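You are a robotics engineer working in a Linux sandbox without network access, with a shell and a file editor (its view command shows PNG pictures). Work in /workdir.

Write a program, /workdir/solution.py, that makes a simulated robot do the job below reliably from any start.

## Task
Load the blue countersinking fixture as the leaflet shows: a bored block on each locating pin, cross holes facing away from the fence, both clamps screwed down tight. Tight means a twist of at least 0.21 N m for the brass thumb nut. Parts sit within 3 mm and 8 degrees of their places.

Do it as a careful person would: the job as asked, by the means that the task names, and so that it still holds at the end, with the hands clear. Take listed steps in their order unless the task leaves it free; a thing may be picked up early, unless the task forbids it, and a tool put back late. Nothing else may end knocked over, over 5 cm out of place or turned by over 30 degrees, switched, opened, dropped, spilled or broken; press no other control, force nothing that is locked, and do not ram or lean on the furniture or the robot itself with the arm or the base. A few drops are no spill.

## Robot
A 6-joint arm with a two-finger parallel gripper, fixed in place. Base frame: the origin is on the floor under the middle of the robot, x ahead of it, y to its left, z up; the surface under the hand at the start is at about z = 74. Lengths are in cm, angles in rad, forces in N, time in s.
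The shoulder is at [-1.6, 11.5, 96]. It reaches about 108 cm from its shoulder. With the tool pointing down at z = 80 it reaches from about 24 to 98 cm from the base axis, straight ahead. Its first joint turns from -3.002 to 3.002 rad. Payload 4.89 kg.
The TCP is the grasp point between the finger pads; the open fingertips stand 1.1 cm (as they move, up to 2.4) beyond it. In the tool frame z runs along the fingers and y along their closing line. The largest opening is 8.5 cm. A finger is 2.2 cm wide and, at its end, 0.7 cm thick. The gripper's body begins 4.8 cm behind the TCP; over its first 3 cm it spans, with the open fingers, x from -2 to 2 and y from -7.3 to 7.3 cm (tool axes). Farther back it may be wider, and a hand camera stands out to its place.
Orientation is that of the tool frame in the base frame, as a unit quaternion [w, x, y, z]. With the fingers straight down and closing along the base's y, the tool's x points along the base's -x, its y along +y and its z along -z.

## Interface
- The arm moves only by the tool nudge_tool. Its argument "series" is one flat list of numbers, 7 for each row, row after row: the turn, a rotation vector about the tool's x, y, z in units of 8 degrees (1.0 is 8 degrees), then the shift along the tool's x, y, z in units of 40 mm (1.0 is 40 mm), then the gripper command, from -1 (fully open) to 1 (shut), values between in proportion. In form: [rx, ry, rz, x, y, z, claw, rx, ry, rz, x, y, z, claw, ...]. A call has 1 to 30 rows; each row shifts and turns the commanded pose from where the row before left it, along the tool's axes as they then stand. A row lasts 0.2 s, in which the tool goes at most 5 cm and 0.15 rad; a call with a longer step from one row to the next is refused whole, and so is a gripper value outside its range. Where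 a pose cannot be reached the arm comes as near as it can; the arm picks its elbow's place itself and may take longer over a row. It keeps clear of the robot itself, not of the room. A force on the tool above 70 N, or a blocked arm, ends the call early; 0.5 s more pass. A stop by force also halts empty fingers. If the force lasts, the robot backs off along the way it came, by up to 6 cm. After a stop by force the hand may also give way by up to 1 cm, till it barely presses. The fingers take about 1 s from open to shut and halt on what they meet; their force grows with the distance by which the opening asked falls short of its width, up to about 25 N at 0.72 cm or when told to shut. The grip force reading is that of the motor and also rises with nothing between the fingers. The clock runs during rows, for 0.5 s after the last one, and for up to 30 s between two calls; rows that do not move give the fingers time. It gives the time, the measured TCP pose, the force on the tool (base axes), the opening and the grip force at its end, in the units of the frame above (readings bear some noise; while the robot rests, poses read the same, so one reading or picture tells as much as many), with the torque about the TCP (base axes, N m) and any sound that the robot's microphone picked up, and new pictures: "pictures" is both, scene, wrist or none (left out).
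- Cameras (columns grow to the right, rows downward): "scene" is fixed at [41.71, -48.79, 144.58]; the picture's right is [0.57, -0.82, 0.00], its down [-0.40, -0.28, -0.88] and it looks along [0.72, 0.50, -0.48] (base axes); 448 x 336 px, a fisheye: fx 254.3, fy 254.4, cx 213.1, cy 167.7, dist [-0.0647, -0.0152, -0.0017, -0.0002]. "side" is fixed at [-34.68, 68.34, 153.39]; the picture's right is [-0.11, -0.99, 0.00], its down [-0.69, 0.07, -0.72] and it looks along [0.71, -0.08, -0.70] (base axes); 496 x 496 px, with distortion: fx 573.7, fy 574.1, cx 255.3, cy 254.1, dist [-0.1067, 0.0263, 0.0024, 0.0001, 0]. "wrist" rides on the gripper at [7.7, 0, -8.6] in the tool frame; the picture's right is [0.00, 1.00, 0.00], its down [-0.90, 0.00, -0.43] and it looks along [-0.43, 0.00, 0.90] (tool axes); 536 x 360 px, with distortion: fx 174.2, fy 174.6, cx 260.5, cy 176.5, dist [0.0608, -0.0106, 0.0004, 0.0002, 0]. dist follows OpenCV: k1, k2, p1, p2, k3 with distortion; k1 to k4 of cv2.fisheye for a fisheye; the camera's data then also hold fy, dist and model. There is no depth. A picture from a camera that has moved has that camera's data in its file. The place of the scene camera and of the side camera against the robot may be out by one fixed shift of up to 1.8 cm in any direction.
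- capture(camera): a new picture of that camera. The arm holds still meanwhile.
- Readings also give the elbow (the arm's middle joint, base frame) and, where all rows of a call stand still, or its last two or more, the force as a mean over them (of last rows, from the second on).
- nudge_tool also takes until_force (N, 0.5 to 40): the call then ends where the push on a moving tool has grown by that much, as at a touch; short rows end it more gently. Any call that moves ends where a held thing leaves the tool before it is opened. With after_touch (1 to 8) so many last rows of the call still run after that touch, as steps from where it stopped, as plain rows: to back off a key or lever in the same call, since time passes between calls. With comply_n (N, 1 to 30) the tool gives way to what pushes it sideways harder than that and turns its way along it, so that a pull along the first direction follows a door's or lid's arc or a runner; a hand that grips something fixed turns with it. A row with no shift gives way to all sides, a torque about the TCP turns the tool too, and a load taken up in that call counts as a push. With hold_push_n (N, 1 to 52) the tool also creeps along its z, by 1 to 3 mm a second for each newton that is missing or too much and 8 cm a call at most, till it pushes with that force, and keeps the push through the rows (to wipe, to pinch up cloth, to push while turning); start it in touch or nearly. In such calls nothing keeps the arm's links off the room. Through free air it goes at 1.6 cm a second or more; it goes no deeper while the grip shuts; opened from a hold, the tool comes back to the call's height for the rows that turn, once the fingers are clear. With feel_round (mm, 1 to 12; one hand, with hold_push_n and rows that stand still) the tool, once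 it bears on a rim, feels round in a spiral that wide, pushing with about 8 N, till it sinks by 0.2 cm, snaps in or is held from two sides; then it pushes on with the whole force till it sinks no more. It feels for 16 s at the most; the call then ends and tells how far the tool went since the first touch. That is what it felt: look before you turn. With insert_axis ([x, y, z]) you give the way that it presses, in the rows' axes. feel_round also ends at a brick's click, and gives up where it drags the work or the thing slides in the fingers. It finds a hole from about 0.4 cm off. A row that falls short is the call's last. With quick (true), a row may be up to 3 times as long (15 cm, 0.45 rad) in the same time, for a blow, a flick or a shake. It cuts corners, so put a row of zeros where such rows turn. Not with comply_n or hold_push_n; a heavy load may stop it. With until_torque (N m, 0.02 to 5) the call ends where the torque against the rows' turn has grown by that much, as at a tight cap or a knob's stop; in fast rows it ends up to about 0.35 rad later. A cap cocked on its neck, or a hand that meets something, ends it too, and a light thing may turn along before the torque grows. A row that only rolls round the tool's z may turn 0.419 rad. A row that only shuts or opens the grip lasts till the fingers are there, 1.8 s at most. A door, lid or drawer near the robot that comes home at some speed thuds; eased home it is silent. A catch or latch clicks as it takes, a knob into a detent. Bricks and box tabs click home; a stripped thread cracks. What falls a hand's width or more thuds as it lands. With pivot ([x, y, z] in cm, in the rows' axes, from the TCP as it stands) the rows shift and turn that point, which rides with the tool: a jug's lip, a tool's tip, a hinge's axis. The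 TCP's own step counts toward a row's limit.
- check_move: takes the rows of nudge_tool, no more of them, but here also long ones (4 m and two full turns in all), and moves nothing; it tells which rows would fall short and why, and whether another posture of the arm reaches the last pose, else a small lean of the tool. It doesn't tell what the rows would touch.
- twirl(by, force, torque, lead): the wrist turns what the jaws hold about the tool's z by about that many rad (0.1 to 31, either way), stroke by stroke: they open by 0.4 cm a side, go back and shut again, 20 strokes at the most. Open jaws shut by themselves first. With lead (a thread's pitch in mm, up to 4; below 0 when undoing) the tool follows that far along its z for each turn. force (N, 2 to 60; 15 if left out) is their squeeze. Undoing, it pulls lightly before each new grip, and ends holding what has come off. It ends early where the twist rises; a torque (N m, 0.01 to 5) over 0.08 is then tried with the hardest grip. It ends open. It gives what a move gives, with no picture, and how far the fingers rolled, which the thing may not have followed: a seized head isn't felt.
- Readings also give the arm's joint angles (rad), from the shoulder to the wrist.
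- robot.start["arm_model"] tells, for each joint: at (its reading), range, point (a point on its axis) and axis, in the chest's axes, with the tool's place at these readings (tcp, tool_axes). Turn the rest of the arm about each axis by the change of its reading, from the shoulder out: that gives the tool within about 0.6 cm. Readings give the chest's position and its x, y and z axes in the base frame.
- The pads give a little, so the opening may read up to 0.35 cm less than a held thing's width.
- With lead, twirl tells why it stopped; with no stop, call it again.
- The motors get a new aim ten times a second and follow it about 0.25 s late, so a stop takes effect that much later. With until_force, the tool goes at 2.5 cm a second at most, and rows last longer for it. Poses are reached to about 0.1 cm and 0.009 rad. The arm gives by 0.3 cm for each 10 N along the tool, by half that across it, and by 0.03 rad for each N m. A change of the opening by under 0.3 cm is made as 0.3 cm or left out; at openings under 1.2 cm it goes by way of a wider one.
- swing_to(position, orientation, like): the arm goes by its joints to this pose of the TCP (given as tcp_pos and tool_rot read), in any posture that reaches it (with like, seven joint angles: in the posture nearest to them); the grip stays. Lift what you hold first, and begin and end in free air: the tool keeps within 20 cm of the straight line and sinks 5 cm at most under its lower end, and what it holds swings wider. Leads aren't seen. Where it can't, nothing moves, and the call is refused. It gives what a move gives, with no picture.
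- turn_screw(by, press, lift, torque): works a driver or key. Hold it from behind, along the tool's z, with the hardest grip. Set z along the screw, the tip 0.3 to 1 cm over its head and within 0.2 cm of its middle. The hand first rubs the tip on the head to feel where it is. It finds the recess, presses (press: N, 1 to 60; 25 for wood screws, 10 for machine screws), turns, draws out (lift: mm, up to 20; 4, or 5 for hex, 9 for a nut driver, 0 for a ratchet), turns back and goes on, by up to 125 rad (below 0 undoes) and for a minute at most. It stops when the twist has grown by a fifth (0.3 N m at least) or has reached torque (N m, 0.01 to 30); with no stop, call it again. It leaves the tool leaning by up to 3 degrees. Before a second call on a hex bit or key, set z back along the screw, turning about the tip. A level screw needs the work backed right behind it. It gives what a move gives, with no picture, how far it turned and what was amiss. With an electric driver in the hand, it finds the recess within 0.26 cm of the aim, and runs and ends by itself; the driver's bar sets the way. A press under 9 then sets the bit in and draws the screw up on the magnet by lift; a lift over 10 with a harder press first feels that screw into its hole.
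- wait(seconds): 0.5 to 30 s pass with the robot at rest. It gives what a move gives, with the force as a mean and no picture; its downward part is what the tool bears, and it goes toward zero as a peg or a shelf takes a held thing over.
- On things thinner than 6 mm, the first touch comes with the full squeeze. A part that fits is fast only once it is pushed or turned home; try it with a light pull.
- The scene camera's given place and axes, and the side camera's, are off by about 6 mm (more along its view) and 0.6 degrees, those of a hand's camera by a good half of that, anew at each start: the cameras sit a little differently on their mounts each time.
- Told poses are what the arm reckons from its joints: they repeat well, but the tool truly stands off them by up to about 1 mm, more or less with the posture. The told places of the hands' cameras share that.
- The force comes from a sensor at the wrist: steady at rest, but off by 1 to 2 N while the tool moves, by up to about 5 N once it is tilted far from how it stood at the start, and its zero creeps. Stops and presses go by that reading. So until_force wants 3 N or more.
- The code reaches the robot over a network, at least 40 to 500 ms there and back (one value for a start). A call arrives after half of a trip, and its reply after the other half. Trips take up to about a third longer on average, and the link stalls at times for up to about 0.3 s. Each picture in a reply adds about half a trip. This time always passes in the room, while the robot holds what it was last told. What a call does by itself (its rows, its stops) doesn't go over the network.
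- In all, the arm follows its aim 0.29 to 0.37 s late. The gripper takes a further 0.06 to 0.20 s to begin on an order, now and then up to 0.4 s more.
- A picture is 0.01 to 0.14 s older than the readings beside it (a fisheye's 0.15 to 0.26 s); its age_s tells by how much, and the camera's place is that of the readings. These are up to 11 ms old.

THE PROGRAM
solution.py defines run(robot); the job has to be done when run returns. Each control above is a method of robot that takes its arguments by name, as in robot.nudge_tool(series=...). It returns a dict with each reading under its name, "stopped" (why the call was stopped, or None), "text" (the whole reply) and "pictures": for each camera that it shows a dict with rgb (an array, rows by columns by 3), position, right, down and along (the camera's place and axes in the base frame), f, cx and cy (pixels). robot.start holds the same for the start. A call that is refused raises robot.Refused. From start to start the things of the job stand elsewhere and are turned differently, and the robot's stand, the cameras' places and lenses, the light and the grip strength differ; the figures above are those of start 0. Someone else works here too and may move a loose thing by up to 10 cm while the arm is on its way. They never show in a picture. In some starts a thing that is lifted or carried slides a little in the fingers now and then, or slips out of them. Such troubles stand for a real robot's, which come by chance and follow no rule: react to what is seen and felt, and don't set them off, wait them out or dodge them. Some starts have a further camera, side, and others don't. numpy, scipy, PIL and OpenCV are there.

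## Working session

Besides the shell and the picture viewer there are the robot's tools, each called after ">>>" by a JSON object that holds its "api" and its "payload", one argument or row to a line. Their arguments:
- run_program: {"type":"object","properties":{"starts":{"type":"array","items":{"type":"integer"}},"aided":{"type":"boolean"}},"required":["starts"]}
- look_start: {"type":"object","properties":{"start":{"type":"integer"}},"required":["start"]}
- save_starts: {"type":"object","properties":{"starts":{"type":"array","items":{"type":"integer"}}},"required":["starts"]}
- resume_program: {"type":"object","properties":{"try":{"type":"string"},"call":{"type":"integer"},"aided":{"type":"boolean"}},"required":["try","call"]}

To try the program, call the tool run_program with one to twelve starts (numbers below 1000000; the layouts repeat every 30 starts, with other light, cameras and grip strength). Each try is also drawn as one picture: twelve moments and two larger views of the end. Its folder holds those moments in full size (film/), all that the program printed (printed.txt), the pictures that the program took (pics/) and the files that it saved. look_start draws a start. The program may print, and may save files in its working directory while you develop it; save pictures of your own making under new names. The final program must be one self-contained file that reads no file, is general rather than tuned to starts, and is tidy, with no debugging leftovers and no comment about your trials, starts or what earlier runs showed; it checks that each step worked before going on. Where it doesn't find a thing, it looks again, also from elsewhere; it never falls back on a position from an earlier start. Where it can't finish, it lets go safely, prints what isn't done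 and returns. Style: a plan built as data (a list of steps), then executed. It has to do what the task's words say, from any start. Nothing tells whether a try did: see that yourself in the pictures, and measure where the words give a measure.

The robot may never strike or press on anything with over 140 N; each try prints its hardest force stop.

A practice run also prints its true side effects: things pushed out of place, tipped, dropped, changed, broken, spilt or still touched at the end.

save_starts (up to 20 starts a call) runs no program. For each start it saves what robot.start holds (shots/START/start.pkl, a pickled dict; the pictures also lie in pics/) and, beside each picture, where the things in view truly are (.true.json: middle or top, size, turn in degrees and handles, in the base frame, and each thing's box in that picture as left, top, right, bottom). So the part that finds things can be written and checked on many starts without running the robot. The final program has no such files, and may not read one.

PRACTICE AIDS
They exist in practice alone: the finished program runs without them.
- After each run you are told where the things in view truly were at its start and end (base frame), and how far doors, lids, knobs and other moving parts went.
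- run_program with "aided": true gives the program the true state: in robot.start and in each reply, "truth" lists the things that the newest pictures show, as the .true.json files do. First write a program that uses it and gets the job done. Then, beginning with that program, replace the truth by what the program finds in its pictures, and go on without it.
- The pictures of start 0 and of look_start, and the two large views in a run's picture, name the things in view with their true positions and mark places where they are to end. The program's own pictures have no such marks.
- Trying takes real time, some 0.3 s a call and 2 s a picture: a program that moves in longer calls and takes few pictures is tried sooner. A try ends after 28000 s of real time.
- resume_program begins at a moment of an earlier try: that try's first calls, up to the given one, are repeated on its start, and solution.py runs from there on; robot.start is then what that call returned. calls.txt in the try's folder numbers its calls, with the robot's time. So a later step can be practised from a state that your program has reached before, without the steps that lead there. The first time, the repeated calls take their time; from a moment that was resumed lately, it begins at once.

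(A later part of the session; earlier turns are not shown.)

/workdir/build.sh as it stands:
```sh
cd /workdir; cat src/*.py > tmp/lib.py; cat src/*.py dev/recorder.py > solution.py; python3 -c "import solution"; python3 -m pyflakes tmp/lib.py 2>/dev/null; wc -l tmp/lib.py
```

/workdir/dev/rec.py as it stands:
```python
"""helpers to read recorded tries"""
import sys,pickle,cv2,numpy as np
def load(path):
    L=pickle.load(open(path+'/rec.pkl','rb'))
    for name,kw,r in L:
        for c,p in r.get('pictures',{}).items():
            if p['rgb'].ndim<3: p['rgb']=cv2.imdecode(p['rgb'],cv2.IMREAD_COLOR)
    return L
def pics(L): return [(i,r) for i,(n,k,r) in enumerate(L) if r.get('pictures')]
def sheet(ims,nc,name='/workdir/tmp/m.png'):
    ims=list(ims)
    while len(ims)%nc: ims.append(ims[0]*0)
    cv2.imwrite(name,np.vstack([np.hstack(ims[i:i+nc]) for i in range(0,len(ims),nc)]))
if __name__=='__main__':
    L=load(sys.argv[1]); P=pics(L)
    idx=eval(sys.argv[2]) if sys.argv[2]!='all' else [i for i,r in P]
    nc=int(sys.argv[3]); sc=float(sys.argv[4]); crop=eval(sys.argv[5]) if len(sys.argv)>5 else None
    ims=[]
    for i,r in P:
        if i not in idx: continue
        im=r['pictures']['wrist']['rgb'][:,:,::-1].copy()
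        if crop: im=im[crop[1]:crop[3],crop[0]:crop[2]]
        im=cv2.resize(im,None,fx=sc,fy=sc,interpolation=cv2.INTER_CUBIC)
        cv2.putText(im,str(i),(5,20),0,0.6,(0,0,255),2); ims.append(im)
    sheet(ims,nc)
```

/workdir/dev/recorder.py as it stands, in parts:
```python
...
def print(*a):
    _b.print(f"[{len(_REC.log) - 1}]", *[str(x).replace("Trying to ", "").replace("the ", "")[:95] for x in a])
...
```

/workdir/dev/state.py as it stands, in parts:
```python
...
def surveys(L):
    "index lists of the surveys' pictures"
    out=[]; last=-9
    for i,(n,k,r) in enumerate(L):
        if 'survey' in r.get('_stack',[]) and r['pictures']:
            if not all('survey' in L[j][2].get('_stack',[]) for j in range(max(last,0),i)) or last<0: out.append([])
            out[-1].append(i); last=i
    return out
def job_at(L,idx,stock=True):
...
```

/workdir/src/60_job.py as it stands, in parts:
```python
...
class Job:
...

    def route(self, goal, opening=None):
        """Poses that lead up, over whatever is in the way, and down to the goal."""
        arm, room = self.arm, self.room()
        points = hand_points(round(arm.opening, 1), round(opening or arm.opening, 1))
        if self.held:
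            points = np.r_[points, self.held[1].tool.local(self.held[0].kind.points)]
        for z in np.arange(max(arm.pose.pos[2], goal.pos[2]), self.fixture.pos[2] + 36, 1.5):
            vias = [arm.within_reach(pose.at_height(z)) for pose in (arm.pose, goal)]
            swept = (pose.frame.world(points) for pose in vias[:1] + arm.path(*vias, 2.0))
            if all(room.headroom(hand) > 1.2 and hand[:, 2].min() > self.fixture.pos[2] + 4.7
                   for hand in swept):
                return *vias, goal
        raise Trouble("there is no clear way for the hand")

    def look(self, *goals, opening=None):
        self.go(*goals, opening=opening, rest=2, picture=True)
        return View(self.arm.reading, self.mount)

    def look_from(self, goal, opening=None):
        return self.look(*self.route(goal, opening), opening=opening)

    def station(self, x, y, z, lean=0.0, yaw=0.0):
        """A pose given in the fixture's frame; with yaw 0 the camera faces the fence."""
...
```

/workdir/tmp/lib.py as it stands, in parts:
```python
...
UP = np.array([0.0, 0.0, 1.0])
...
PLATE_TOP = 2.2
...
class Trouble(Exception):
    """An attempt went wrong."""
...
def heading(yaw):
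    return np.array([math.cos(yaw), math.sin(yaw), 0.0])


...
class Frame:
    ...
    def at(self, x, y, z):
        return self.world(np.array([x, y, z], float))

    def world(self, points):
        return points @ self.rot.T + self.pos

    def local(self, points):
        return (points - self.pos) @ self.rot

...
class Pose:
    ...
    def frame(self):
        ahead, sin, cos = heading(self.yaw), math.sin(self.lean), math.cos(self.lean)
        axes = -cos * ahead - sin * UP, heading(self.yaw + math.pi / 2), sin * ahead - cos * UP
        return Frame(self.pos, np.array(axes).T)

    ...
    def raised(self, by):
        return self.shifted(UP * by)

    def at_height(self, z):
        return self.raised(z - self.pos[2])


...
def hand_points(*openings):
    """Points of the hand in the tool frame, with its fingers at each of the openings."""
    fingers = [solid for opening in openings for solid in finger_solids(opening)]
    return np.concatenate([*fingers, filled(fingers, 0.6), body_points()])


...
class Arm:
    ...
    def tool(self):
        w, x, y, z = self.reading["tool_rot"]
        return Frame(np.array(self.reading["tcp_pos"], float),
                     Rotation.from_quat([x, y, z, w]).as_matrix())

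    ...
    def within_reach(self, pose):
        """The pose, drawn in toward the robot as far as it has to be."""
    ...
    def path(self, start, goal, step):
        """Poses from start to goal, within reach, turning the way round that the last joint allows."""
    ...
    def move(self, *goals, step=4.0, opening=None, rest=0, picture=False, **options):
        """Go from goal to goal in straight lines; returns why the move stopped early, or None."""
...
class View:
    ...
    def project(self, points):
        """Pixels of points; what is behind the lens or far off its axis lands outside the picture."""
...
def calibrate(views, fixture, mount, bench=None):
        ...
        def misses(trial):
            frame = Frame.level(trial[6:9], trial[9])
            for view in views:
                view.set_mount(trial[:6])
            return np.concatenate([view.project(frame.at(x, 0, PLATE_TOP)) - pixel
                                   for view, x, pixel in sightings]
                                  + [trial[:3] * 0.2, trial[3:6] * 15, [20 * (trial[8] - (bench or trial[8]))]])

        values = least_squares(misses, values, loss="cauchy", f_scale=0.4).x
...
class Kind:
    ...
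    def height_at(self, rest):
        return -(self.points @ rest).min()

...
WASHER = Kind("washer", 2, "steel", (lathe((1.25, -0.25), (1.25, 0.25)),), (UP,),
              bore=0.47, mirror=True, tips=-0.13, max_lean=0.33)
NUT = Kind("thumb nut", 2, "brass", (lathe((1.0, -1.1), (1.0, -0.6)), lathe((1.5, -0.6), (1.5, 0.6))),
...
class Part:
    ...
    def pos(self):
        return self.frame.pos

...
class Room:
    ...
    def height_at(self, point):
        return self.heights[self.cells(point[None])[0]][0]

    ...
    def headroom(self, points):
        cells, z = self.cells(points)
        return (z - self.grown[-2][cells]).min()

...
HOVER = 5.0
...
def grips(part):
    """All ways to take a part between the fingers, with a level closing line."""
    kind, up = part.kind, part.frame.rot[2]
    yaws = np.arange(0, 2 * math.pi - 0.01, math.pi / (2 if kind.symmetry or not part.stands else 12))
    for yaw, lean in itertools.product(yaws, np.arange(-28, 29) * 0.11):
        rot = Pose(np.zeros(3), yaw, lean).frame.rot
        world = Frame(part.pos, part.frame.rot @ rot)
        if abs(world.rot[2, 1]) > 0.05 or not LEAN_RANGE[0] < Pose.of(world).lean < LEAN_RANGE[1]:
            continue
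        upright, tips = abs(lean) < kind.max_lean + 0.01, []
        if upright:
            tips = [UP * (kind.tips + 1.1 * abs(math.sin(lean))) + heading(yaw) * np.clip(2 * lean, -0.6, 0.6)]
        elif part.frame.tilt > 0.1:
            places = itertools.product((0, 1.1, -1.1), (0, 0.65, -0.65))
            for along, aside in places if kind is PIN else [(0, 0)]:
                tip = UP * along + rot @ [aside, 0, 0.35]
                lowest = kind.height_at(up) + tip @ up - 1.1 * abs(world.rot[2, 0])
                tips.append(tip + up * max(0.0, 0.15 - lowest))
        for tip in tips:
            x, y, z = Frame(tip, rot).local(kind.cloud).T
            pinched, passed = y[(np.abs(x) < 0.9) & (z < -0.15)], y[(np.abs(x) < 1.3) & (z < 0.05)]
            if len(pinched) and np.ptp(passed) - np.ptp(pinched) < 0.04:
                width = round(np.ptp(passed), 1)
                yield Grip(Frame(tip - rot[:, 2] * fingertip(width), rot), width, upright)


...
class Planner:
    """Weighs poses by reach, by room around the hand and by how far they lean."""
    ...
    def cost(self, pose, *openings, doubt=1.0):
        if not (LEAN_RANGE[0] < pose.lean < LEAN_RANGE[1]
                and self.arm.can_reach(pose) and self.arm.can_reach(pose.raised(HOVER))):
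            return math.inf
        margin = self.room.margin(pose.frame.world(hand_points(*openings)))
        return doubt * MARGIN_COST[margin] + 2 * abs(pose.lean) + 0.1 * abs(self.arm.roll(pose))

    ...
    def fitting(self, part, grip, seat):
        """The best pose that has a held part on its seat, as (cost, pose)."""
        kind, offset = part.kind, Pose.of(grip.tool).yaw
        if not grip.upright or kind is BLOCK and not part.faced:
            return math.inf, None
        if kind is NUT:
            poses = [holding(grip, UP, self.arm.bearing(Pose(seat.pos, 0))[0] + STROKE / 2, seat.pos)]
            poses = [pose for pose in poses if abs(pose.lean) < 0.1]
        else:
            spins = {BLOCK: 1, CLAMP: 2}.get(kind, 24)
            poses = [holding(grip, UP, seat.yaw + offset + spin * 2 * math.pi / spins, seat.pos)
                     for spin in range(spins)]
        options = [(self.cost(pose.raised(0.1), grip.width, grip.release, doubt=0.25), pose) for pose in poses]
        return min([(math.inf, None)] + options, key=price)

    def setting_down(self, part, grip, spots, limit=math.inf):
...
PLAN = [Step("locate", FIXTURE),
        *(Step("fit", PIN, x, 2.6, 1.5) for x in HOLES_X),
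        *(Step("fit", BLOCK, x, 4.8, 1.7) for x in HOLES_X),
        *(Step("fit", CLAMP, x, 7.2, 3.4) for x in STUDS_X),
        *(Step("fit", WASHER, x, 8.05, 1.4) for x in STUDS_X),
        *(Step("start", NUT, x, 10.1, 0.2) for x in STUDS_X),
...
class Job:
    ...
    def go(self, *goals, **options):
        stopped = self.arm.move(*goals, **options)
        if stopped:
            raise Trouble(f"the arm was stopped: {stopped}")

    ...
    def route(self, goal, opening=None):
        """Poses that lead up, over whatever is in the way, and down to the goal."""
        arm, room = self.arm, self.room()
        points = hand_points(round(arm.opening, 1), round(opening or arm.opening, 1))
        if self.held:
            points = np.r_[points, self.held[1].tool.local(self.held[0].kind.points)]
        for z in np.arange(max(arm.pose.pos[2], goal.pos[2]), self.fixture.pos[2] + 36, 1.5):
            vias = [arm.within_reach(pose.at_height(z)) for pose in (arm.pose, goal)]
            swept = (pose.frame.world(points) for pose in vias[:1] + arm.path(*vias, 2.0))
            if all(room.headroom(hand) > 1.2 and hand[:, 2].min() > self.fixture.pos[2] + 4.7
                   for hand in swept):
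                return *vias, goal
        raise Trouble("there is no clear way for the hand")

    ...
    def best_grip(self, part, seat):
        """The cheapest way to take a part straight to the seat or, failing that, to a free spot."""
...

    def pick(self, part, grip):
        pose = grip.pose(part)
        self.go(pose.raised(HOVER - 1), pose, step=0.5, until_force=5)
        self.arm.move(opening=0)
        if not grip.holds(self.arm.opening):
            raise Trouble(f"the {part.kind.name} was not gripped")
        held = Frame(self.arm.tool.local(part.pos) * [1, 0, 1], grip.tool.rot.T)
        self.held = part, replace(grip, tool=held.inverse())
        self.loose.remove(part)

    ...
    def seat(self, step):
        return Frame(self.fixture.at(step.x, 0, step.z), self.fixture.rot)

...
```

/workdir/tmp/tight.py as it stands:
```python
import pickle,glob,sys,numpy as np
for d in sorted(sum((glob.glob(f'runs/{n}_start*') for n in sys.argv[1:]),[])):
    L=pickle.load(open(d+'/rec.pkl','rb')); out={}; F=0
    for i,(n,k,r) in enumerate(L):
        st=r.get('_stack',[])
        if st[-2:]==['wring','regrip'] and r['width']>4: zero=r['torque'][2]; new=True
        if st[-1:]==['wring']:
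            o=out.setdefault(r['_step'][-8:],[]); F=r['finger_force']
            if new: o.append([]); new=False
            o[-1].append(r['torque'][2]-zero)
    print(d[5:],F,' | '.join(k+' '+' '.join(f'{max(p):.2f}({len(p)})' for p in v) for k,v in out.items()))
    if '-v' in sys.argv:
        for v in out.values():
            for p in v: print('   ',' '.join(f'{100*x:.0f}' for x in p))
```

```bash
cd /workdir && python3 tmp/tight.py 021; cp -r src src_v3; awk 'length>110{print FILENAME": "FNR": "length}' src/*.py; python3 -m pyflakes tmp/lib.py; python3 dev/log.py 021_start54 50 55;  python3 dev/log.py 021_start41 200 216
```

```text
021_start35 41.5  -7.2 cm 0.36(11) |  +7.2 cm 0.40(11)
021_start41 0 
021_start42 26.6  -7.2 cm 0.38(8) |  +7.2 cm 0.39(15)
021_start43 31.7  -7.2 cm 0.35(6) |  +7.2 cm 0.37(14)
021_start44 34.7  -7.2 cm 0.36(11) |  +7.2 cm 0.38(10)
021_start45 27.6  -7.2 cm 0.37(10) |  +7.2 cm 0.34(2)
021_start47 41.6  -7.2 cm 0.34(13) |  +7.2 cm 0.37(11)
021_start48 30.9  -7.2 cm 0.35(15) |  +7.2 cm 0.35(10)
021_start51 19.7  -7.2 cm 0.26(20) 0.25(20) |  +7.2 cm 0.32(20) 0.27(20)
021_start54 24.7  -7.2 cm 0.34(6) |  +7.2 cm 0.34(6)
021_start55 20.8  -7.2 cm 0.32(20) 0.32(20) |  +7.2 cm 0.35(17)
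021_start58 21.0  -7.2 cm 0.29(20) 0.30(20) |  +7.2 cm 0.31(20) 0.28(20)
src/30_camera.py: 190: 112
src/50_plan.py: 123: 111
src/50_plan.py: 192: 111
-- fit the locating pin at +3.8 cm
50 180s survey (-23.99 -7.99 19.52) y90 l0 w8.53 F(0 -0 0) Tz0.01 P  
51 195s fit.fetch.confirm (8.74 9.12 8.11) y87 l-21 w3.95 F(-1 -0 0) Tz0.05 P  ng pin(8.6 8.6 1.2) y-3 t90
52 199s fit.fetch.pick (8.69 9.26 3.10) y89 l-21 w3.95 F(-1 -0 0) Tz0.05  ng pin(8.6 8.6 1.2) y-3 t90
53 201s fit.fetch.pick (8.69 9.26 3.12) y89 l-21 w2.35 F(-1 -0 0) Tz0.06  ng pin(8.7 8.6 1.2) y-3 t90
54 206s fit.fetch.set_down (21.69 -5.43 9.80) y89 l-2 w0.00 F(-1 -0 0) Tz0.01 row 11: the held thing left the tool  clamp(19.9 -3.3 1.0) y56 t0
55 208s withdraw (21.68 -5.41 9.81) y89 l-3 w0.80 F(-0 -0 -0) Tz0.01   clamp(19.9 -3.3 1.0) y56 t0
-- fit the clamp at -7.2 cm
200 783s fit.lower_onto (-7.01 0.02 14.56) y0 l0 w0.00 F(0 1 1) Tz-0.01 P row 17: the held thing left the tool  clamp(-3.5 -1.4 7.6) y177 t0
201 785s withdraw (-7.00 0.02 14.56) y0 l0 w0.79 F(0 1 1) Tz-0.01   clamp(-3.5 -1.4 7.6) y177 t0
202 787s withdraw (-7.02 0.02 19.59) y0 l0 w0.79 F(-0 0 0) Tz-0.03   clamp(-3.5 -1.4 7.6) y177 t0
203 792s inspect (-7.17 -2.96 12.98) y90 l17 w0.79 F(0 1 1) Tz-0.02 P  
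204 796s survey (-0.01 -8.05 19.47) y90 l0 w8.52 F(-0 0 0) Tz-0.01 P  
205 800s survey (24.02 -8.09 19.55) y90 l0 w8.52 F(-0 0 0) Tz-0.01 P  
206 803s survey (24.85 5.42 19.49) y90 l14 w8.52 F(-0 1 1) Tz-0.03 P  
207 807s survey (0.02 6.99 19.46) y90 l14 w8.52 F(1 1 1) Tz-0.02 P  
208 812s survey (-26.95 6.91 19.44) y90 l14 w8.52 F(0 1 1) Tz-0.03 P  
209 816s survey (-23.97 -8.04 19.50) y90 l-0 w8.52 F(-0 0 0) Tz0.01 P  
210 826s fit.fetch.confirm (-3.44 -1.43 14.90) y-3 l-0 w4.63 F(0 0 1) Tz0.00 P   clamp(-3.5 -1.4 7.6) y177 t0
211 829s fit.fetch.pick (-3.42 -1.42 9.90) y-3 l-0 w4.63 F(-0 0 1) Tz0.00   clamp(-3.5 -1.4 7.6) y177 t0
212 831s fit.fetch.pick (-3.42 -1.44 9.90) y-3 l-0 w3.00 F(-0 1 1) Tz0.00   clamp(-3.6 -1.4 7.6) y177 t0
213 834s fit.lower_onto (-7.22 -0.03 14.47) y0 l-0 w3.00 F(-0 0 -1) Tz-0.01 P   clamp(-7.2 0.0 12.2) y180 t0
214 836s fit.lower_onto (-7.17 -0.01 12.86) y-0 l-0 w3.00 F(-0 0 -1) Tz0.00   clamp(-7.2 0.0 10.6) y180 t0
215 843s fit.lower_onto.press_to (-7.16 0.02 9.11) y-0 l-0 w3.00 F(-0 0 1) Tz0.00 row 29: FORCE  clamp(-7.2 0.0 6.8) y180 t0
216 844s fit.let_go (-7.16 0.02 9.11) y-0 l-0 w3.67 F(0 1 1) Tz0.00   clamp(-7.2 0.0 6.8) y180 t0
python3.13: No module named pyflakes
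```

```bash
cd /workdir && cat tmp/tight.py; python3 tmp/tight.py 021 -v | grep -A5 -E "start51|start58|start55" | cut -c1-260
```

```text
import pickle,glob,sys,numpy as np
for d in sorted(sum((glob.glob(f'runs/{n}_start*') for n in sys.argv[1:]),[])):
    L=pickle.load(open(d+'/rec.pkl','rb')); out={}; F=0
    for i,(n,k,r) in enumerate(L):
        st=r.get('_stack',[])
        if st[-2:]==['wring','regrip'] and r['width']>4: zero=r['torque'][2]; new=True
        if st[-1:]==['wring']:
            o=out.setdefault(r['_step'][-8:],[]); F=r['finger_force']
            if new: o.append([]); new=False
            o[-1].append(r['torque'][2]-zero)
    print(d[5:],F,' | '.join(k+' '+' '.join(f'{max(p):.2f}({len(p)})' for p in v) for k,v in out.items()))
    if '-v' in sys.argv:
        for v in out.values():
            for p in v: print('   ',' '.join(f'{100*x:.0f}' for x in p))
021_start51 19.7  -7.2 cm 0.26(20) 0.25(20) |  +7.2 cm 0.32(20) 0.27(20)
    14 16 16 23 21 23 26 23 19 17 15 14 9 1 -4 15 23 23 19 15
    21 18 14 11 8 4 -1 15 25 24 20 16 7 10 6 0 12 25 22 20
    2 16 21 19 21 22 22 25 26 30 22 21 16 13 10 10 1 9 32 26
    4 26 26 22 19 13 11 6 3 -3 23 27 22 20 17 12 7 3 0 21
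021_start54 24.7  -7.2 cm 0.34(6) |  +7.2 cm 0.34(6)
--
021_start55 20.8  -7.2 cm 0.32(20) 0.32(20) |  +7.2 cm 0.35(17)
    17 14 11 3 11 17 16 19 20 22 23 26 30 30 32 22 18 17 11 8
    12 3 31 26 23 20 18 12 3 1 27 32 25 23 22 19 12 9 0 18
    16 14 15 15 17 21 20 14 11 8 12 20 26 31 32 33 35
021_start58 21.0  -7.2 cm 0.29(20) 0.30(20) |  +7.2 cm 0.31(20) 0.28(20)
    12 11 3 6 13 16 16 17 18 24 23 26 29 26 25 21 18 14 11 2
    13 1 -3 13 24 29 25 19 17 8 11 5 -4 20 30 26 24 20 16 14
    14 21 21 27 26 28 30 23 20 18 16 14 11 7 9 18 31 28 17 19
    27 18 13 13 10 4 0 13 25 27 26 15 14 12 7 6 1 13 28 28
```

```bash
cd /workdir && python3 - <<'EOF'
import re
def sub(path, old, new):
    s=open(path).read(); assert s.count(old)==1,(path,old,s.count(old)); open(path,'w').write(s.replace(old,new))
J='src/60_job.py'
sub(J,'''        """Poses that lead up, over whatever is in the way, and down to the goal."""
        arm, room = self.arm, self.room()
        points = hand_points(round(arm.opening, 1), round(opening or arm.opening, 1))
        if self.held:
            points = np.r_[points, self.held[1].tool.local(self.held[0].kind.points)]
        for z in np.arange(max(arm.pose.pos[2], goal.pos[2]), self.fixture.pos[2] + 36, 1.5):
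            vias = [arm.within_reach(pose.at_height(z)) for pose in (arm.pose, goal)]
''','''        """Poses that lead over whatever is in the way to the goal; a part goes no higher than it must."""
        arm, room = self.arm, self.room()
        points = hand_points(round(arm.opening, 1), round(opening or arm.opening, 1))
        lowest = max(arm.pose.pos[2], goal.pos[2])
        if self.held:
            points = np.r_[points, self.held[1].tool.local(self.held[0].kind.points)]
            lowest = arm.pose.pos[2]
        for z in np.arange(lowest, self.fixture.pos[2] + 36):
            vias = [arm.within_reach(pose.at_height(max(z, pose.pos[2]))) for pose in (arm.pose, goal)]
''')
sub(J,'''    def pick(self, part, grip):
        pose = grip.pose(part)
        self.go(pose.raised(HOVER - 1), pose, step=0.5, until_force=5)
        self.arm.move(opening=0)
''','''    def feel_level(self, part, grip):
        """Touch down beside a thin part with the open fingers, and correct its height by that."""
        pose, floor = grip.pose(part), part.pos[2] - part.kind.height_at(UP)
        touch = pose.raised(floor - pose.frame.world(hand_points(grip.opening))[:, 2].min())
        self.go(pose.raised(HOVER - 1), touch.raised(0.6), step=0.5, until_force=5)
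        if self.arm.move(touch.raised(-0.6), step=0.1, until_force=4):
            part.frame = replace(part.frame, pos=part.pos + UP * (self.arm.tool.pos[2] - touch.pos[2]))

    def pick(self, part, grip):
        if part.kind is WASHER:
            self.feel_level(part, grip)
            self.go(grip.pose(part))
        else:
            self.go(grip.pose(part).raised(HOVER - 1), grip.pose(part), step=0.5, until_force=5)
        self.arm.move(opening=0)
''')
sub('src/40_parts.py','mirror=True, tips=-0.13,','mirror=True, tips=-0.17,')
sub('src/30_camera.py','''            return np.concatenate([view.project(frame.at(x, 0, PLATE_TOP)) - pixel
                                   for view, x, pixel in sightings]
                                  + [trial[:3] * 0.2, trial[3:6] * 15, [20 * (trial[8] - (bench or trial[8]))]])
''','''            pixels = [view.project(frame.at(x, 0, PLATE_TOP)) - pixel for view, x, pixel in sightings]
            priors = np.r_[0.2 * trial[:3], 15 * trial[3:6], 20 * (trial[8] - bench) if bench else 0]
            return np.concatenate([*pixels, priors])
''')
sub('src/50_plan.py','''            tips = [UP * (kind.tips + 1.1 * abs(math.sin(lean))) + heading(yaw) * np.clip(2 * lean, -0.6, 0.6)]
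''','''            ahead = heading(yaw) * np.clip(2 * lean, -0.6, 0.6)
            tips = [ahead + UP * (kind.tips + 1.1 * abs(math.sin(lean)))]
''')
sub('src/50_plan.py','''        options = [(self.cost(pose.raised(0.1), grip.width, grip.release, doubt=0.25), pose) for pose in poses]
''','''        options = [(self.cost(pose.raised(0.1), grip.width, grip.release, doubt=0.25), pose)
                   for pose in poses]
''')
EOF
sh build.sh; awk 'length>110{print FILENAME": "FNR": "length}' src/*.py; cat dev/state.py; cat > tmp/unused.py <<'EOF'
import ast,re,sys
s=open('/workdir/tmp/lib.py').read(); t=ast.parse(s)
names=set()
for n in ast.walk(t):
    if isinstance(n,(ast.FunctionDef,ast.ClassDef)): names.add(n.name)
    if isinstance(n,ast.Name) and isinstance(n.ctx,ast.Store): names.add(n.id)
    if isinstance(n,ast.Attribute) and isinstance(n.ctx,ast.Store): names.add(n.attr)
    if isinstance(n,ast.arg): names.add(n.arg)
    if isinstance(n,ast.alias): names.add(n.asname or n.name)
for n in sorted(names):
    if len(re.findall(r'\b'+n+r'\b',s))<2: print('unused',n)
for f in ast.walk(t):
    if isinstance(f,ast.FunctionDef):
        st={n.id for n in ast.walk(f) if isinstance(n,ast.Name) and isinstance(n.ctx,ast.Store)}|{a.arg for a in f.args.args}
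        ld={n.id for n in ast.walk(f) if isinstance(n,ast.Name) and isinstance(n.ctx,ast.Load)}
        if st-ld-{'_','self','cls'}: print(f.name,st-ld-{'_','self','cls'})
EOF
python3 tmp/unused.py
```

```text
1616 tmp/lib.py
"""rebuild the Job as it stood after a survey of a recorded try"""
import sys,glob; sys.path[:0]=['/workdir/dev']
from log import *
from rec import *
np.set_printoptions(precision=2,suppress=True,linewidth=170)
class Fake:
    Refused=ValueError
    def __init__(s,start): s.start=start
def surveys(L):
    "index lists of the surveys' pictures"
    out=[]; last=-9
    for i,(n,k,r) in enumerate(L):
        if 'survey' in r.get('_stack',[]) and r['pictures']:
            if not all('survey' in L[j][2].get('_stack',[]) for j in range(max(last,0),i)) or last<0: out.append([])
            out[-1].append(i); last=i
    return out
def job_at(L,idx,stock=True):
    job=Job(Fake(L[0][2])); r=L[idx[-1]][2]
    job.fixture=Frame.level(*r['_fix']); job.mount=r['_mount']; job.arm.reading=r; job.arm.resync()
    names=[str(s) for s in PLAN]; st=r['_step']
    j=names.index(st) if st in names else next((n for n,s in enumerate(names) if s.endswith(st)),0)
    job.step=PLAN[j]
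    for s in PLAN[1:j]: job.fitted[s.kind,s.x]=Part(s.kind,job.seat(s))
    job.views=[View(L[i][2],job.mount) for i in idx]
    T={}
    for i in idx:
        for t in L[i][2].get('truth') or []: T[t['name'],tuple(t['centre'])]=t
    job.truth=list(T.values())
    if stock: job.take_stock()
    return job
def desc(job,p):
    f=job.fixture; ax=f.rot.T@p.frame.rot[:,2]
    return f"{p.kind.name[-5:]}{fm(f.local(p.pos),1)} t{math.degrees(p.frame.tilt):.0f} az{math.degrees(math.atan2(ax[1],ax[0])) if p.frame.tilt>.1 else math.degrees(wrap(p.frame.yaw-f.yaw)):.0f} m{p.match:.2f}"
def topview(job,centre,half=12,px=12,z=0.5,n=3):
    "ortho picture + height map round a point, in the fixture's axes"
    f=job.fixture; pts=grid(np.r_[centre[:2],f.pos[2]+z],f.rot[:,0],-f.rot[:,1],half,half,1/px)
    v=best_views(job.views,centre,1)[0]; im=np.clip(v.sample(pts,v.rgb)[0][:,:,::-1]*1.2,0,255).astype(np.uint8)
    room=job.room(); c,_=room.cells(pts.reshape(-1,3)); h=room.heights[c].reshape(pts.shape[:2])
    hm=cv2.applyColorMap(np.clip(np.sqrt(h)*60,0,255).astype(np.uint8),cv2.COLORMAP_JET)
    return np.vstack([im,hm])
def all_jobs():
    J=pickle.load(open('/workdir/tmp/jobs.pkl','rb')); K={k.name:k for k in (PIN,BLOCK,CLAMP,WASHER,NUT,STAND)}
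    for job in J.values():
        job.arm.reading=job.arm.robot.start; job.fitted={}
        for p in job.loose: p.kind=K[p.kind.name]
    return J
unused __str__
```

```bash
cd /workdir && cat > tmp/t9.py <<'EOF'
import sys,time; sys.path[:0]=['/workdir/dev']
from state import *
for run in ('021_start41','021_start51'):
    L=pickle.load(open(f'runs/{run}/rec.pkl','rb'))
    job=job_at(L,surveys(L)[0]); out=[]
    for step in PLAN[1:15]:
        part=min((p for p in job.loose if p.kind is step.kind),key=job.ease); part.faced=True
        grip=job.best_grip(part,job.seat(step))
        job.arm.aim=grip.pose(part).frame; job.arm.reading=dict(job.arm.reading,width=grip.width)
        job.held=part,grip; job.loose.remove(part)
        _,pose=Planner(job.arm,job.room()).fitting(part,grip,job.seat(step))
        if pose is None: out.append('-'); job.held=None; continue
        t=time.process_time(); r=job.route(pose.raised(step.entry+2))
        out.append(f'{step.kind.name[-3:]} lift {r[0].pos[2]-job.arm.pose.pos[2]:.0f} of {r[2].pos[2]-job.arm.pose.pos[2]:.0f} ({time.process_time()-t:.2f}s)')
        job.held=None; job.fitted[step.kind,step.x]=Part(step.kind,job.seat(step))
    print(run,' | '.join(out))
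EOF
python3 tmp/t9.py
```

```text
Traceback (most recent call last):
  File "/workdir/tmp/t9.py", line 5, in <module>
    job=job_at(L,surveys(L)[0]); out=[]
  File "/workdir/dev/state.py", line 24, in job_at
    job.views=[View(L[i][2],job.mount) for i in idx]
               ~~~~^^^^^^^^^^^^^^^^^^^
  File "/workdir/tmp/lib.py", line 402, in __init__
    self.stains = self.sort_colours()
                  ~~~~~~~~~~~~~~~~~^^
  File "/workdir/tmp/lib.py", line 413, in sort_colours
    red, green, blue = cv2.split(np.log(cv2.GaussianBlur(self.rgb, (0, 0), 0.7) + 3))
    ^^^^^^^^^^^^^^^^
ValueError: not enough values to unpack (expected 3, got 1)
```

```bash
cd /workdir && sed -i "s|L=pickle.load(open(f'runs/{run}/rec.pkl','rb'))|L=load(f'runs/{run}')|" tmp/t9.py && python3 tmp/t9.py
```

```text
Traceback (most recent call last):
  File "/workdir/tmp/t9.py", line 9, in <module>
    job.arm.aim=grip.pose(part).frame; job.arm.reading=dict(job.arm.reading,width=grip.width)
                ^^^^^^^^^
AttributeError: 'NoneType' object has no attribute 'pose'
```

```bash
cd /workdir && sed -i "s|        job.arm.aim=grip|        if grip is None: out.append('NOGRIP '+desc(job,part)); job.loose.remove(part); continue\n        job.arm.aim=grip|" tmp/t9.py && python3 tmp/t9.py; python3 dev/log.py 021_start41 18 137 | grep -E "^--|pick |slide|set_down" | cut -c1-150 | awk 'NR%1==0' | head -50
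```

```text
021_start41 pin lift 11 of 4 (0.05s) | pin lift 11 of 4 (0.02s) | pin lift 11 of 4 (0.02s) | pin lift 9 of 4 (0.02s) | ock lift 5 of 7 (0.04s) | ock lift 11 of 7 (0.02s) | ock lift 11 of 7 (0.02s) | ock lift 16 of 7 (0.03s) | amp lift 5 of 11 (0.04s) | amp lift 7 of 11 (0.01s) | her lift 5 of 11 (0.05s) | NOGRIP asher(-8.2 5.3 0.2) t0 az44 m0.72 | nut lift 5 of 11 (0.05s) | nut lift 9 of 11 (0.02s)
021_start51 pin lift 11 of 4 (0.02s) | pin lift 6 of 4 (0.01s) | pin lift 5 of 4 (0.01s) | pin lift 11 of 4 (0.03s) | ock lift 5 of 7 (0.01s) | ock lift 11 of 7 (0.02s) | ock lift 5 of 7 (0.01s) | ock lift 11 of 7 (0.02s) | amp lift 10 of 11 (0.02s) | amp lift 5 of 11 (0.01s) | her lift 10 of 11 (0.02s) | her lift 6 of 11 (0.01s) | nut lift 8 of 11 (0.03s) | nut lift 8 of 11 (0.03s)
-- locate the fixture
-- fit the locating pin at -10.6 cm
21 86s fit.fetch.pick (0.16 -5.11 5.01) y42 l0 w2.81 F(0 0 0) Tz0.02  ng pin(0.0 -5.2 2.0) y-118 t0
22 88s fit.fetch.pick (0.15 -5.12 5.00) y42 l0 w1.25 F(-0 -0 0) Tz0.03  ng pin(0.0 -5.2 2.0) y-118 t0
-- fit the locating pin at -3.8 cm
30 117s fit.fetch.pick (-27.15 -12.69 5.05) y61 l-0 w2.83 F(-0 1 -0) Tz0.02  ng pin(-27.3 -12.8 2.0) y-119 t0
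31 119s fit.fetch.pick (-27.16 -12.70 5.04) y61 l-0 w1.25 F(-0 1 -0) Tz0.01  ng pin(-27.2 -12.8 2.0) y-119 t1
-- fit the locating pin at +3.8 cm
39 148s fit.fetch.pick (24.99 0.41 4.95) y42 l-0 w2.83 F(-0 1 -0) Tz0.01  ng pin(24.9 0.4 2.0) y-39 t0
40 149s fit.fetch.pick (24.99 0.42 4.99) y42 l-0 w1.25 F(-0 0 -0) Tz0.01  ng pin(24.9 0.4 2.0) y-39 t1
52 202s fit.fetch.pick (-3.49 -21.15 5.00) y30 l-0 w2.83 F(0 1 0) Tz0.01  ng pin(-3.5 -21.1 2.0) y-112 t0
53 204s fit.fetch.pick (-3.50 -21.14 5.00) y30 l-0 w1.25 F(-0 1 -0) Tz0.01  ng pin(-3.5 -21.1 2.0) y-112 t0
-- fit the locating pin at +10.6 cm
61 234s fit.fetch.pick (29.14 -5.72 2.73) y-48 l40 w4.03 F(-2 -0 -0) Tz0.19  ng pin(29.9 -6.5 1.2) y-139 t90
62 236s fit.fetch.pick (29.14 -5.72 2.75) y-48 l40 w2.35 F(-2 -0 0) Tz0.18  ng pin(29.9 -6.5 1.2) y-139 t90
63 243s fit.fetch.set_down (-13.89 -16.71 8.08) y45 l-50 w2.35 F(0 2 -2) Tz0.19  ng pin(-15.3 -18.0 6.5) y34 t3
64 246s fit.fetch.set_down (-13.92 -16.73 4.63) y45 l-50 w2.35 F(0 1 -2) Tz0.14  ng pin(-15.3 -18.0 3.1) y34 t3
65 249s fit.fetch.set_down (-13.87 -16.71 3.58) y45 l-50 w2.35 F(0 2 -1) Tz0.22 row 14: FORCE ng pin(-15.2 -17.9 2.0) y34 t3
66 251s fit.fetch.set_down.let_go (-13.87 -16.71 3.58) y45 l-50 w3.96 F(0 2 -1) Tz0.22  ng pin(-15.2 -17.9 2.0) y34 t0
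67 253s fit.fetch.set_down.rise (-13.87 -16.71 8.59) y45 l-50 w3.96 F(-0 2 -1) Tz0.13  ng pin(-15.2 -17.9 2.0) y34 t0
75 295s fit.fetch.pick (-15.14 -17.92 5.00) y48 l0 w2.76 F(-0 0 -0) Tz0.00  ng pin(-15.2 -17.9 2.0) y34 t0
76 296s fit.fetch.pick (-15.14 -17.92 5.01) y48 l0 w1.25 F(0 0 -0) Tz0.00  ng pin(-15.2 -17.9 2.0) y34 t1
88 347s fit.fetch.pick (-18.34 -14.94 3.07) y136 l-26 w4.08 F(-1 -0 -0) Tz0.11  ng pin(-17.7 -15.5 1.2) y50 t115
89 349s fit.fetch.pick (-18.34 -14.93 3.07) y136 l-26 w2.35 F(-1 -0 0) Tz0.11  ng pin(-17.7 -15.5 1.2) y49 t114
90 358s fit.fetch.set_down (-15.33 -16.65 8.11) y-67 l20 w2.35 F(-1 -0 -1) Tz0.03  ng pin(-15.0 -17.4 6.2) y-162 t68
91 360s fit.fetch.set_down (-15.05 -16.84 8.05) y-90 l25 w2.35 F(-1 -0 -2) Tz0.05  ng pin(-15.0 -17.8 6.2) y174 t62
92 363s fit.fetch.set_down (-15.02 -16.84 4.59) y-90 l25 w2.35 F(-1 0 -1) Tz0.07  ng pin(-15.0 -17.8 2.7) y174 t62
93 367s fit.fetch.set_down (-15.02 -16.91 3.13) y-90 l25 w2.35 F(-1 -0 -1) Tz0.03 row 18: FORCE ng pin(-15.0 -17.8 1.3) y174 t63
94 369s fit.fetch.set_down.let_go (-15.01 -16.92 3.13) y-90 l25 w3.96 F(-1 -0 -1) Tz0.05  ng pin(-15.0 -17.8 1.3) y174 t63
95 371s fit.fetch.set_down.rise (-15.02 -16.91 8.10) y-90 l25 w3.96 F(-1 0 -1) Tz0.03  ng pin(-15.0 -17.8 1.3) y174 t63
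105 422s fit.fetch.pick (-15.07 -20.53 3.08) y-91 l-38 w2.83 F(0 1 1) Tz-0.05  ng pin(-15.0 -17.8 1.3) y174 t63
106 424s fit.fetch.pick (-15.06 -20.53 3.08) y-91 l-38 w1.25 F(0 2 1) Tz-0.07  ng pin(-15.0 -17.8 1.3) y174 t63
-- fit the bored block at -10.6 cm
116 463s fit.fetch.pick (-23.31 -4.57 4.06) y35 l-0 w5.83 F(0 0 -0) Tz0.00   block(-23.3 -4.6 1.8) y-146 t0
117 465s fit.fetch.pick (-23.31 -4.57 4.06) y35 l-0 w4.20 F(0 0 -0) Tz0.00   block(-23.3 -4.6 1.8) y-145 t0
-- fit the bored block at -3.8 cm
126 502s fit.fetch.pick (-13.97 -8.33 4.13) y177 l-6 w5.81 F(0 0 0) Tz0.00   block(-14.0 -8.4 1.8) y178 t0
127 504s fit.fetch.pick (-13.97 -8.35 4.12) y177 l-6 w4.20 F(-0 1 1) Tz-0.02   block(-14.0 -8.4 1.8) y177 t0
-- fit the bored block at +3.8 cm
136 536s fit.fetch.pick (-13.98 7.39 4.01) y84 l0 w5.76 F(0 0 -0) Tz-0.01   block(-14.1 7.4 1.8) y-6 t0
137 538s fit.fetch.pick (-13.99 7.40 4.02) y84 l0 w4.20 F(-1 -0 1) Tz-0.01   block(-14.0 7.4 1.8) y-6 t0
```

```bash
cd /workdir && python3 - <<'EOF'
J='src/60_job.py'
s=open(J).read()
a=s.index('    def route(self'); b=s.index('    def look(self')
s=s[:a]+'''    def route(self, goal, opening=None):
        """Poses that lead up, over whatever is in the way, and down to the goal.

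        A held part is lifted no higher than it must be at first, and climbs on the way.
        """
        arm, room, bench = self.arm, self.room(), self.fixture.pos[2]
        points = hand_points(round(arm.opening, 1), round(opening or arm.opening, 1))
        if self.held:
            points = np.r_[points, self.held[1].tool.local(self.held[0].kind.points)]

        def clear(vias):
            swept = (pose.frame.world(points) for pose in vias[:1] + arm.path(*vias, 2.0))
            return all(room.headroom(hand) > 1.2 and hand[:, 2].min() > bench + 4.7 for hand in swept)

        for top in np.arange(max(arm.pose.pos[2], goal.pos[2]), bench + 36, 1.5):
            for first in [*np.arange(arm.pose.pos[2], top), top] if self.held else [top]:
                vias = [arm.within_reach(arm.pose.at_height(first)), arm.within_reach(goal.at_height(top))]
                if clear(vias):
                    return *vias, goal
        raise Trouble("there is no clear way for the hand")

'''+s[b:]
open(J,'w').write(s)
EOF
sh build.sh; python3 tmp/t9.py
```

```text
1621 tmp/lib.py
021_start41 pin lift 8 of 4 (0.07s) | pin lift 5 of 4 (0.07s) | pin lift 6 of 4 (0.06s) | pin lift 5 of 4 (0.05s) | ock lift 5 of 7 (0.05s) | ock lift 10 of 7 (0.05s) | ock lift 10 of 7 (0.04s) | ock lift 16 of 7 (0.11s) | amp lift 5 of 11 (0.05s) | amp lift 7 of 11 (0.01s) | her lift 5 of 11 (0.05s) | NOGRIP asher(-8.2 5.3 0.2) t0 az44 m0.72 | nut lift 5 of 11 (0.05s) | nut lift 9 of 11 (0.02s)
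021_start51 pin lift 5 of 4 (0.07s) | pin lift 5 of 4 (0.02s) | pin lift 5 of 4 (0.02s) | pin lift 10 of 4 (0.08s) | ock lift 5 of 7 (0.01s) | ock lift 5 of 7 (0.05s) | ock lift 5 of 7 (0.01s) | ock lift 9 of 7 (0.06s) | amp lift 10 of 11 (0.02s) | amp lift 5 of 11 (0.01s) | her lift 10 of 11 (0.03s) | her lift 6 of 11 (0.01s) | nut lift 8 of 11 (0.03s) | nut lift 8 of 11 (0.02s)
```

```bash
cd /workdir && python3 - <<'EOF'
J='src/60_job.py'
s=open(J).read()
a=s.index('    def route(self'); b=s.index('    def look(self')
s=s[:a]+'''    def route(self, goal, opening=None):
        """Poses that lead up, over whatever is in the way, and down to the goal.

        A held part takes the lowest way, which may climb, so that it has little height to fall from.
        """
        arm, room, bench = self.arm, self.room(), self.fixture.pos[2]
        points = hand_points(round(arm.opening, 1), round(opening or arm.opening, 1))
        tops = np.arange(max(arm.pose.pos[2], goal.pos[2]), bench + 36, 1.5)
        heights = [(top, top) for top in tops]
        if self.held:
            points = np.r_[points, self.held[1].tool.local(self.held[0].kind.points)]
            heights += [(first, top) for top in tops for first in np.arange(arm.pose.pos[2], top)]
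        for first, top in sorted(heights, key=sum):
            vias = [arm.within_reach(arm.pose.at_height(first)), arm.within_reach(goal.at_height(top))]
            swept = (pose.frame.world(points) for pose in vias[:1] + arm.path(*vias, 2.0))
            if all(room.headroom(hand) > 1.2 and hand[:, 2].min() > bench + 4.7 for hand in swept):
                return *vias, goal
        raise Trouble("there is no clear way for the hand")

'''+s[b:]
open(J,'w').write(s)
EOF
sh build.sh; python3 tmp/t9.py
```

```text
1619 tmp/lib.py
021_start41 pin lift 6 of 4 (0.08s) | pin lift 5 of 4 (0.06s) | pin lift 6 of 4 (0.06s) | pin lift 5 of 4 (0.05s) | ock lift 5 of 7 (0.05s) | ock lift 6 of 7 (0.06s) | ock lift 10 of 7 (0.06s) | ock lift 16 of 7 (0.19s) | amp lift 5 of 11 (0.06s) | amp lift 5 of 11 (0.02s) | her lift 5 of 11 (0.05s) | NOGRIP asher(-8.2 5.3 0.2) t0 az44 m0.72 | nut lift 5 of 11 (0.07s) | nut lift 5 of 11 (0.04s)
021_start51 pin lift 5 of 4 (0.08s) | pin lift 5 of 4 (0.03s) | pin lift 5 of 4 (0.02s) | pin lift 10 of 4 (0.12s) | ock lift 5 of 7 (0.02s) | ock lift 5 of 7 (0.05s) | ock lift 5 of 7 (0.02s) | ock lift 6 of 7 (0.08s) | amp lift 10 of 11 (0.07s) | amp lift 5 of 11 (0.02s) | her lift 8 of 11 (0.06s) | her lift 6 of 11 (0.02s) | nut lift 6 of 11 (0.05s) | nut lift 6 of 11 (0.05s)
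```

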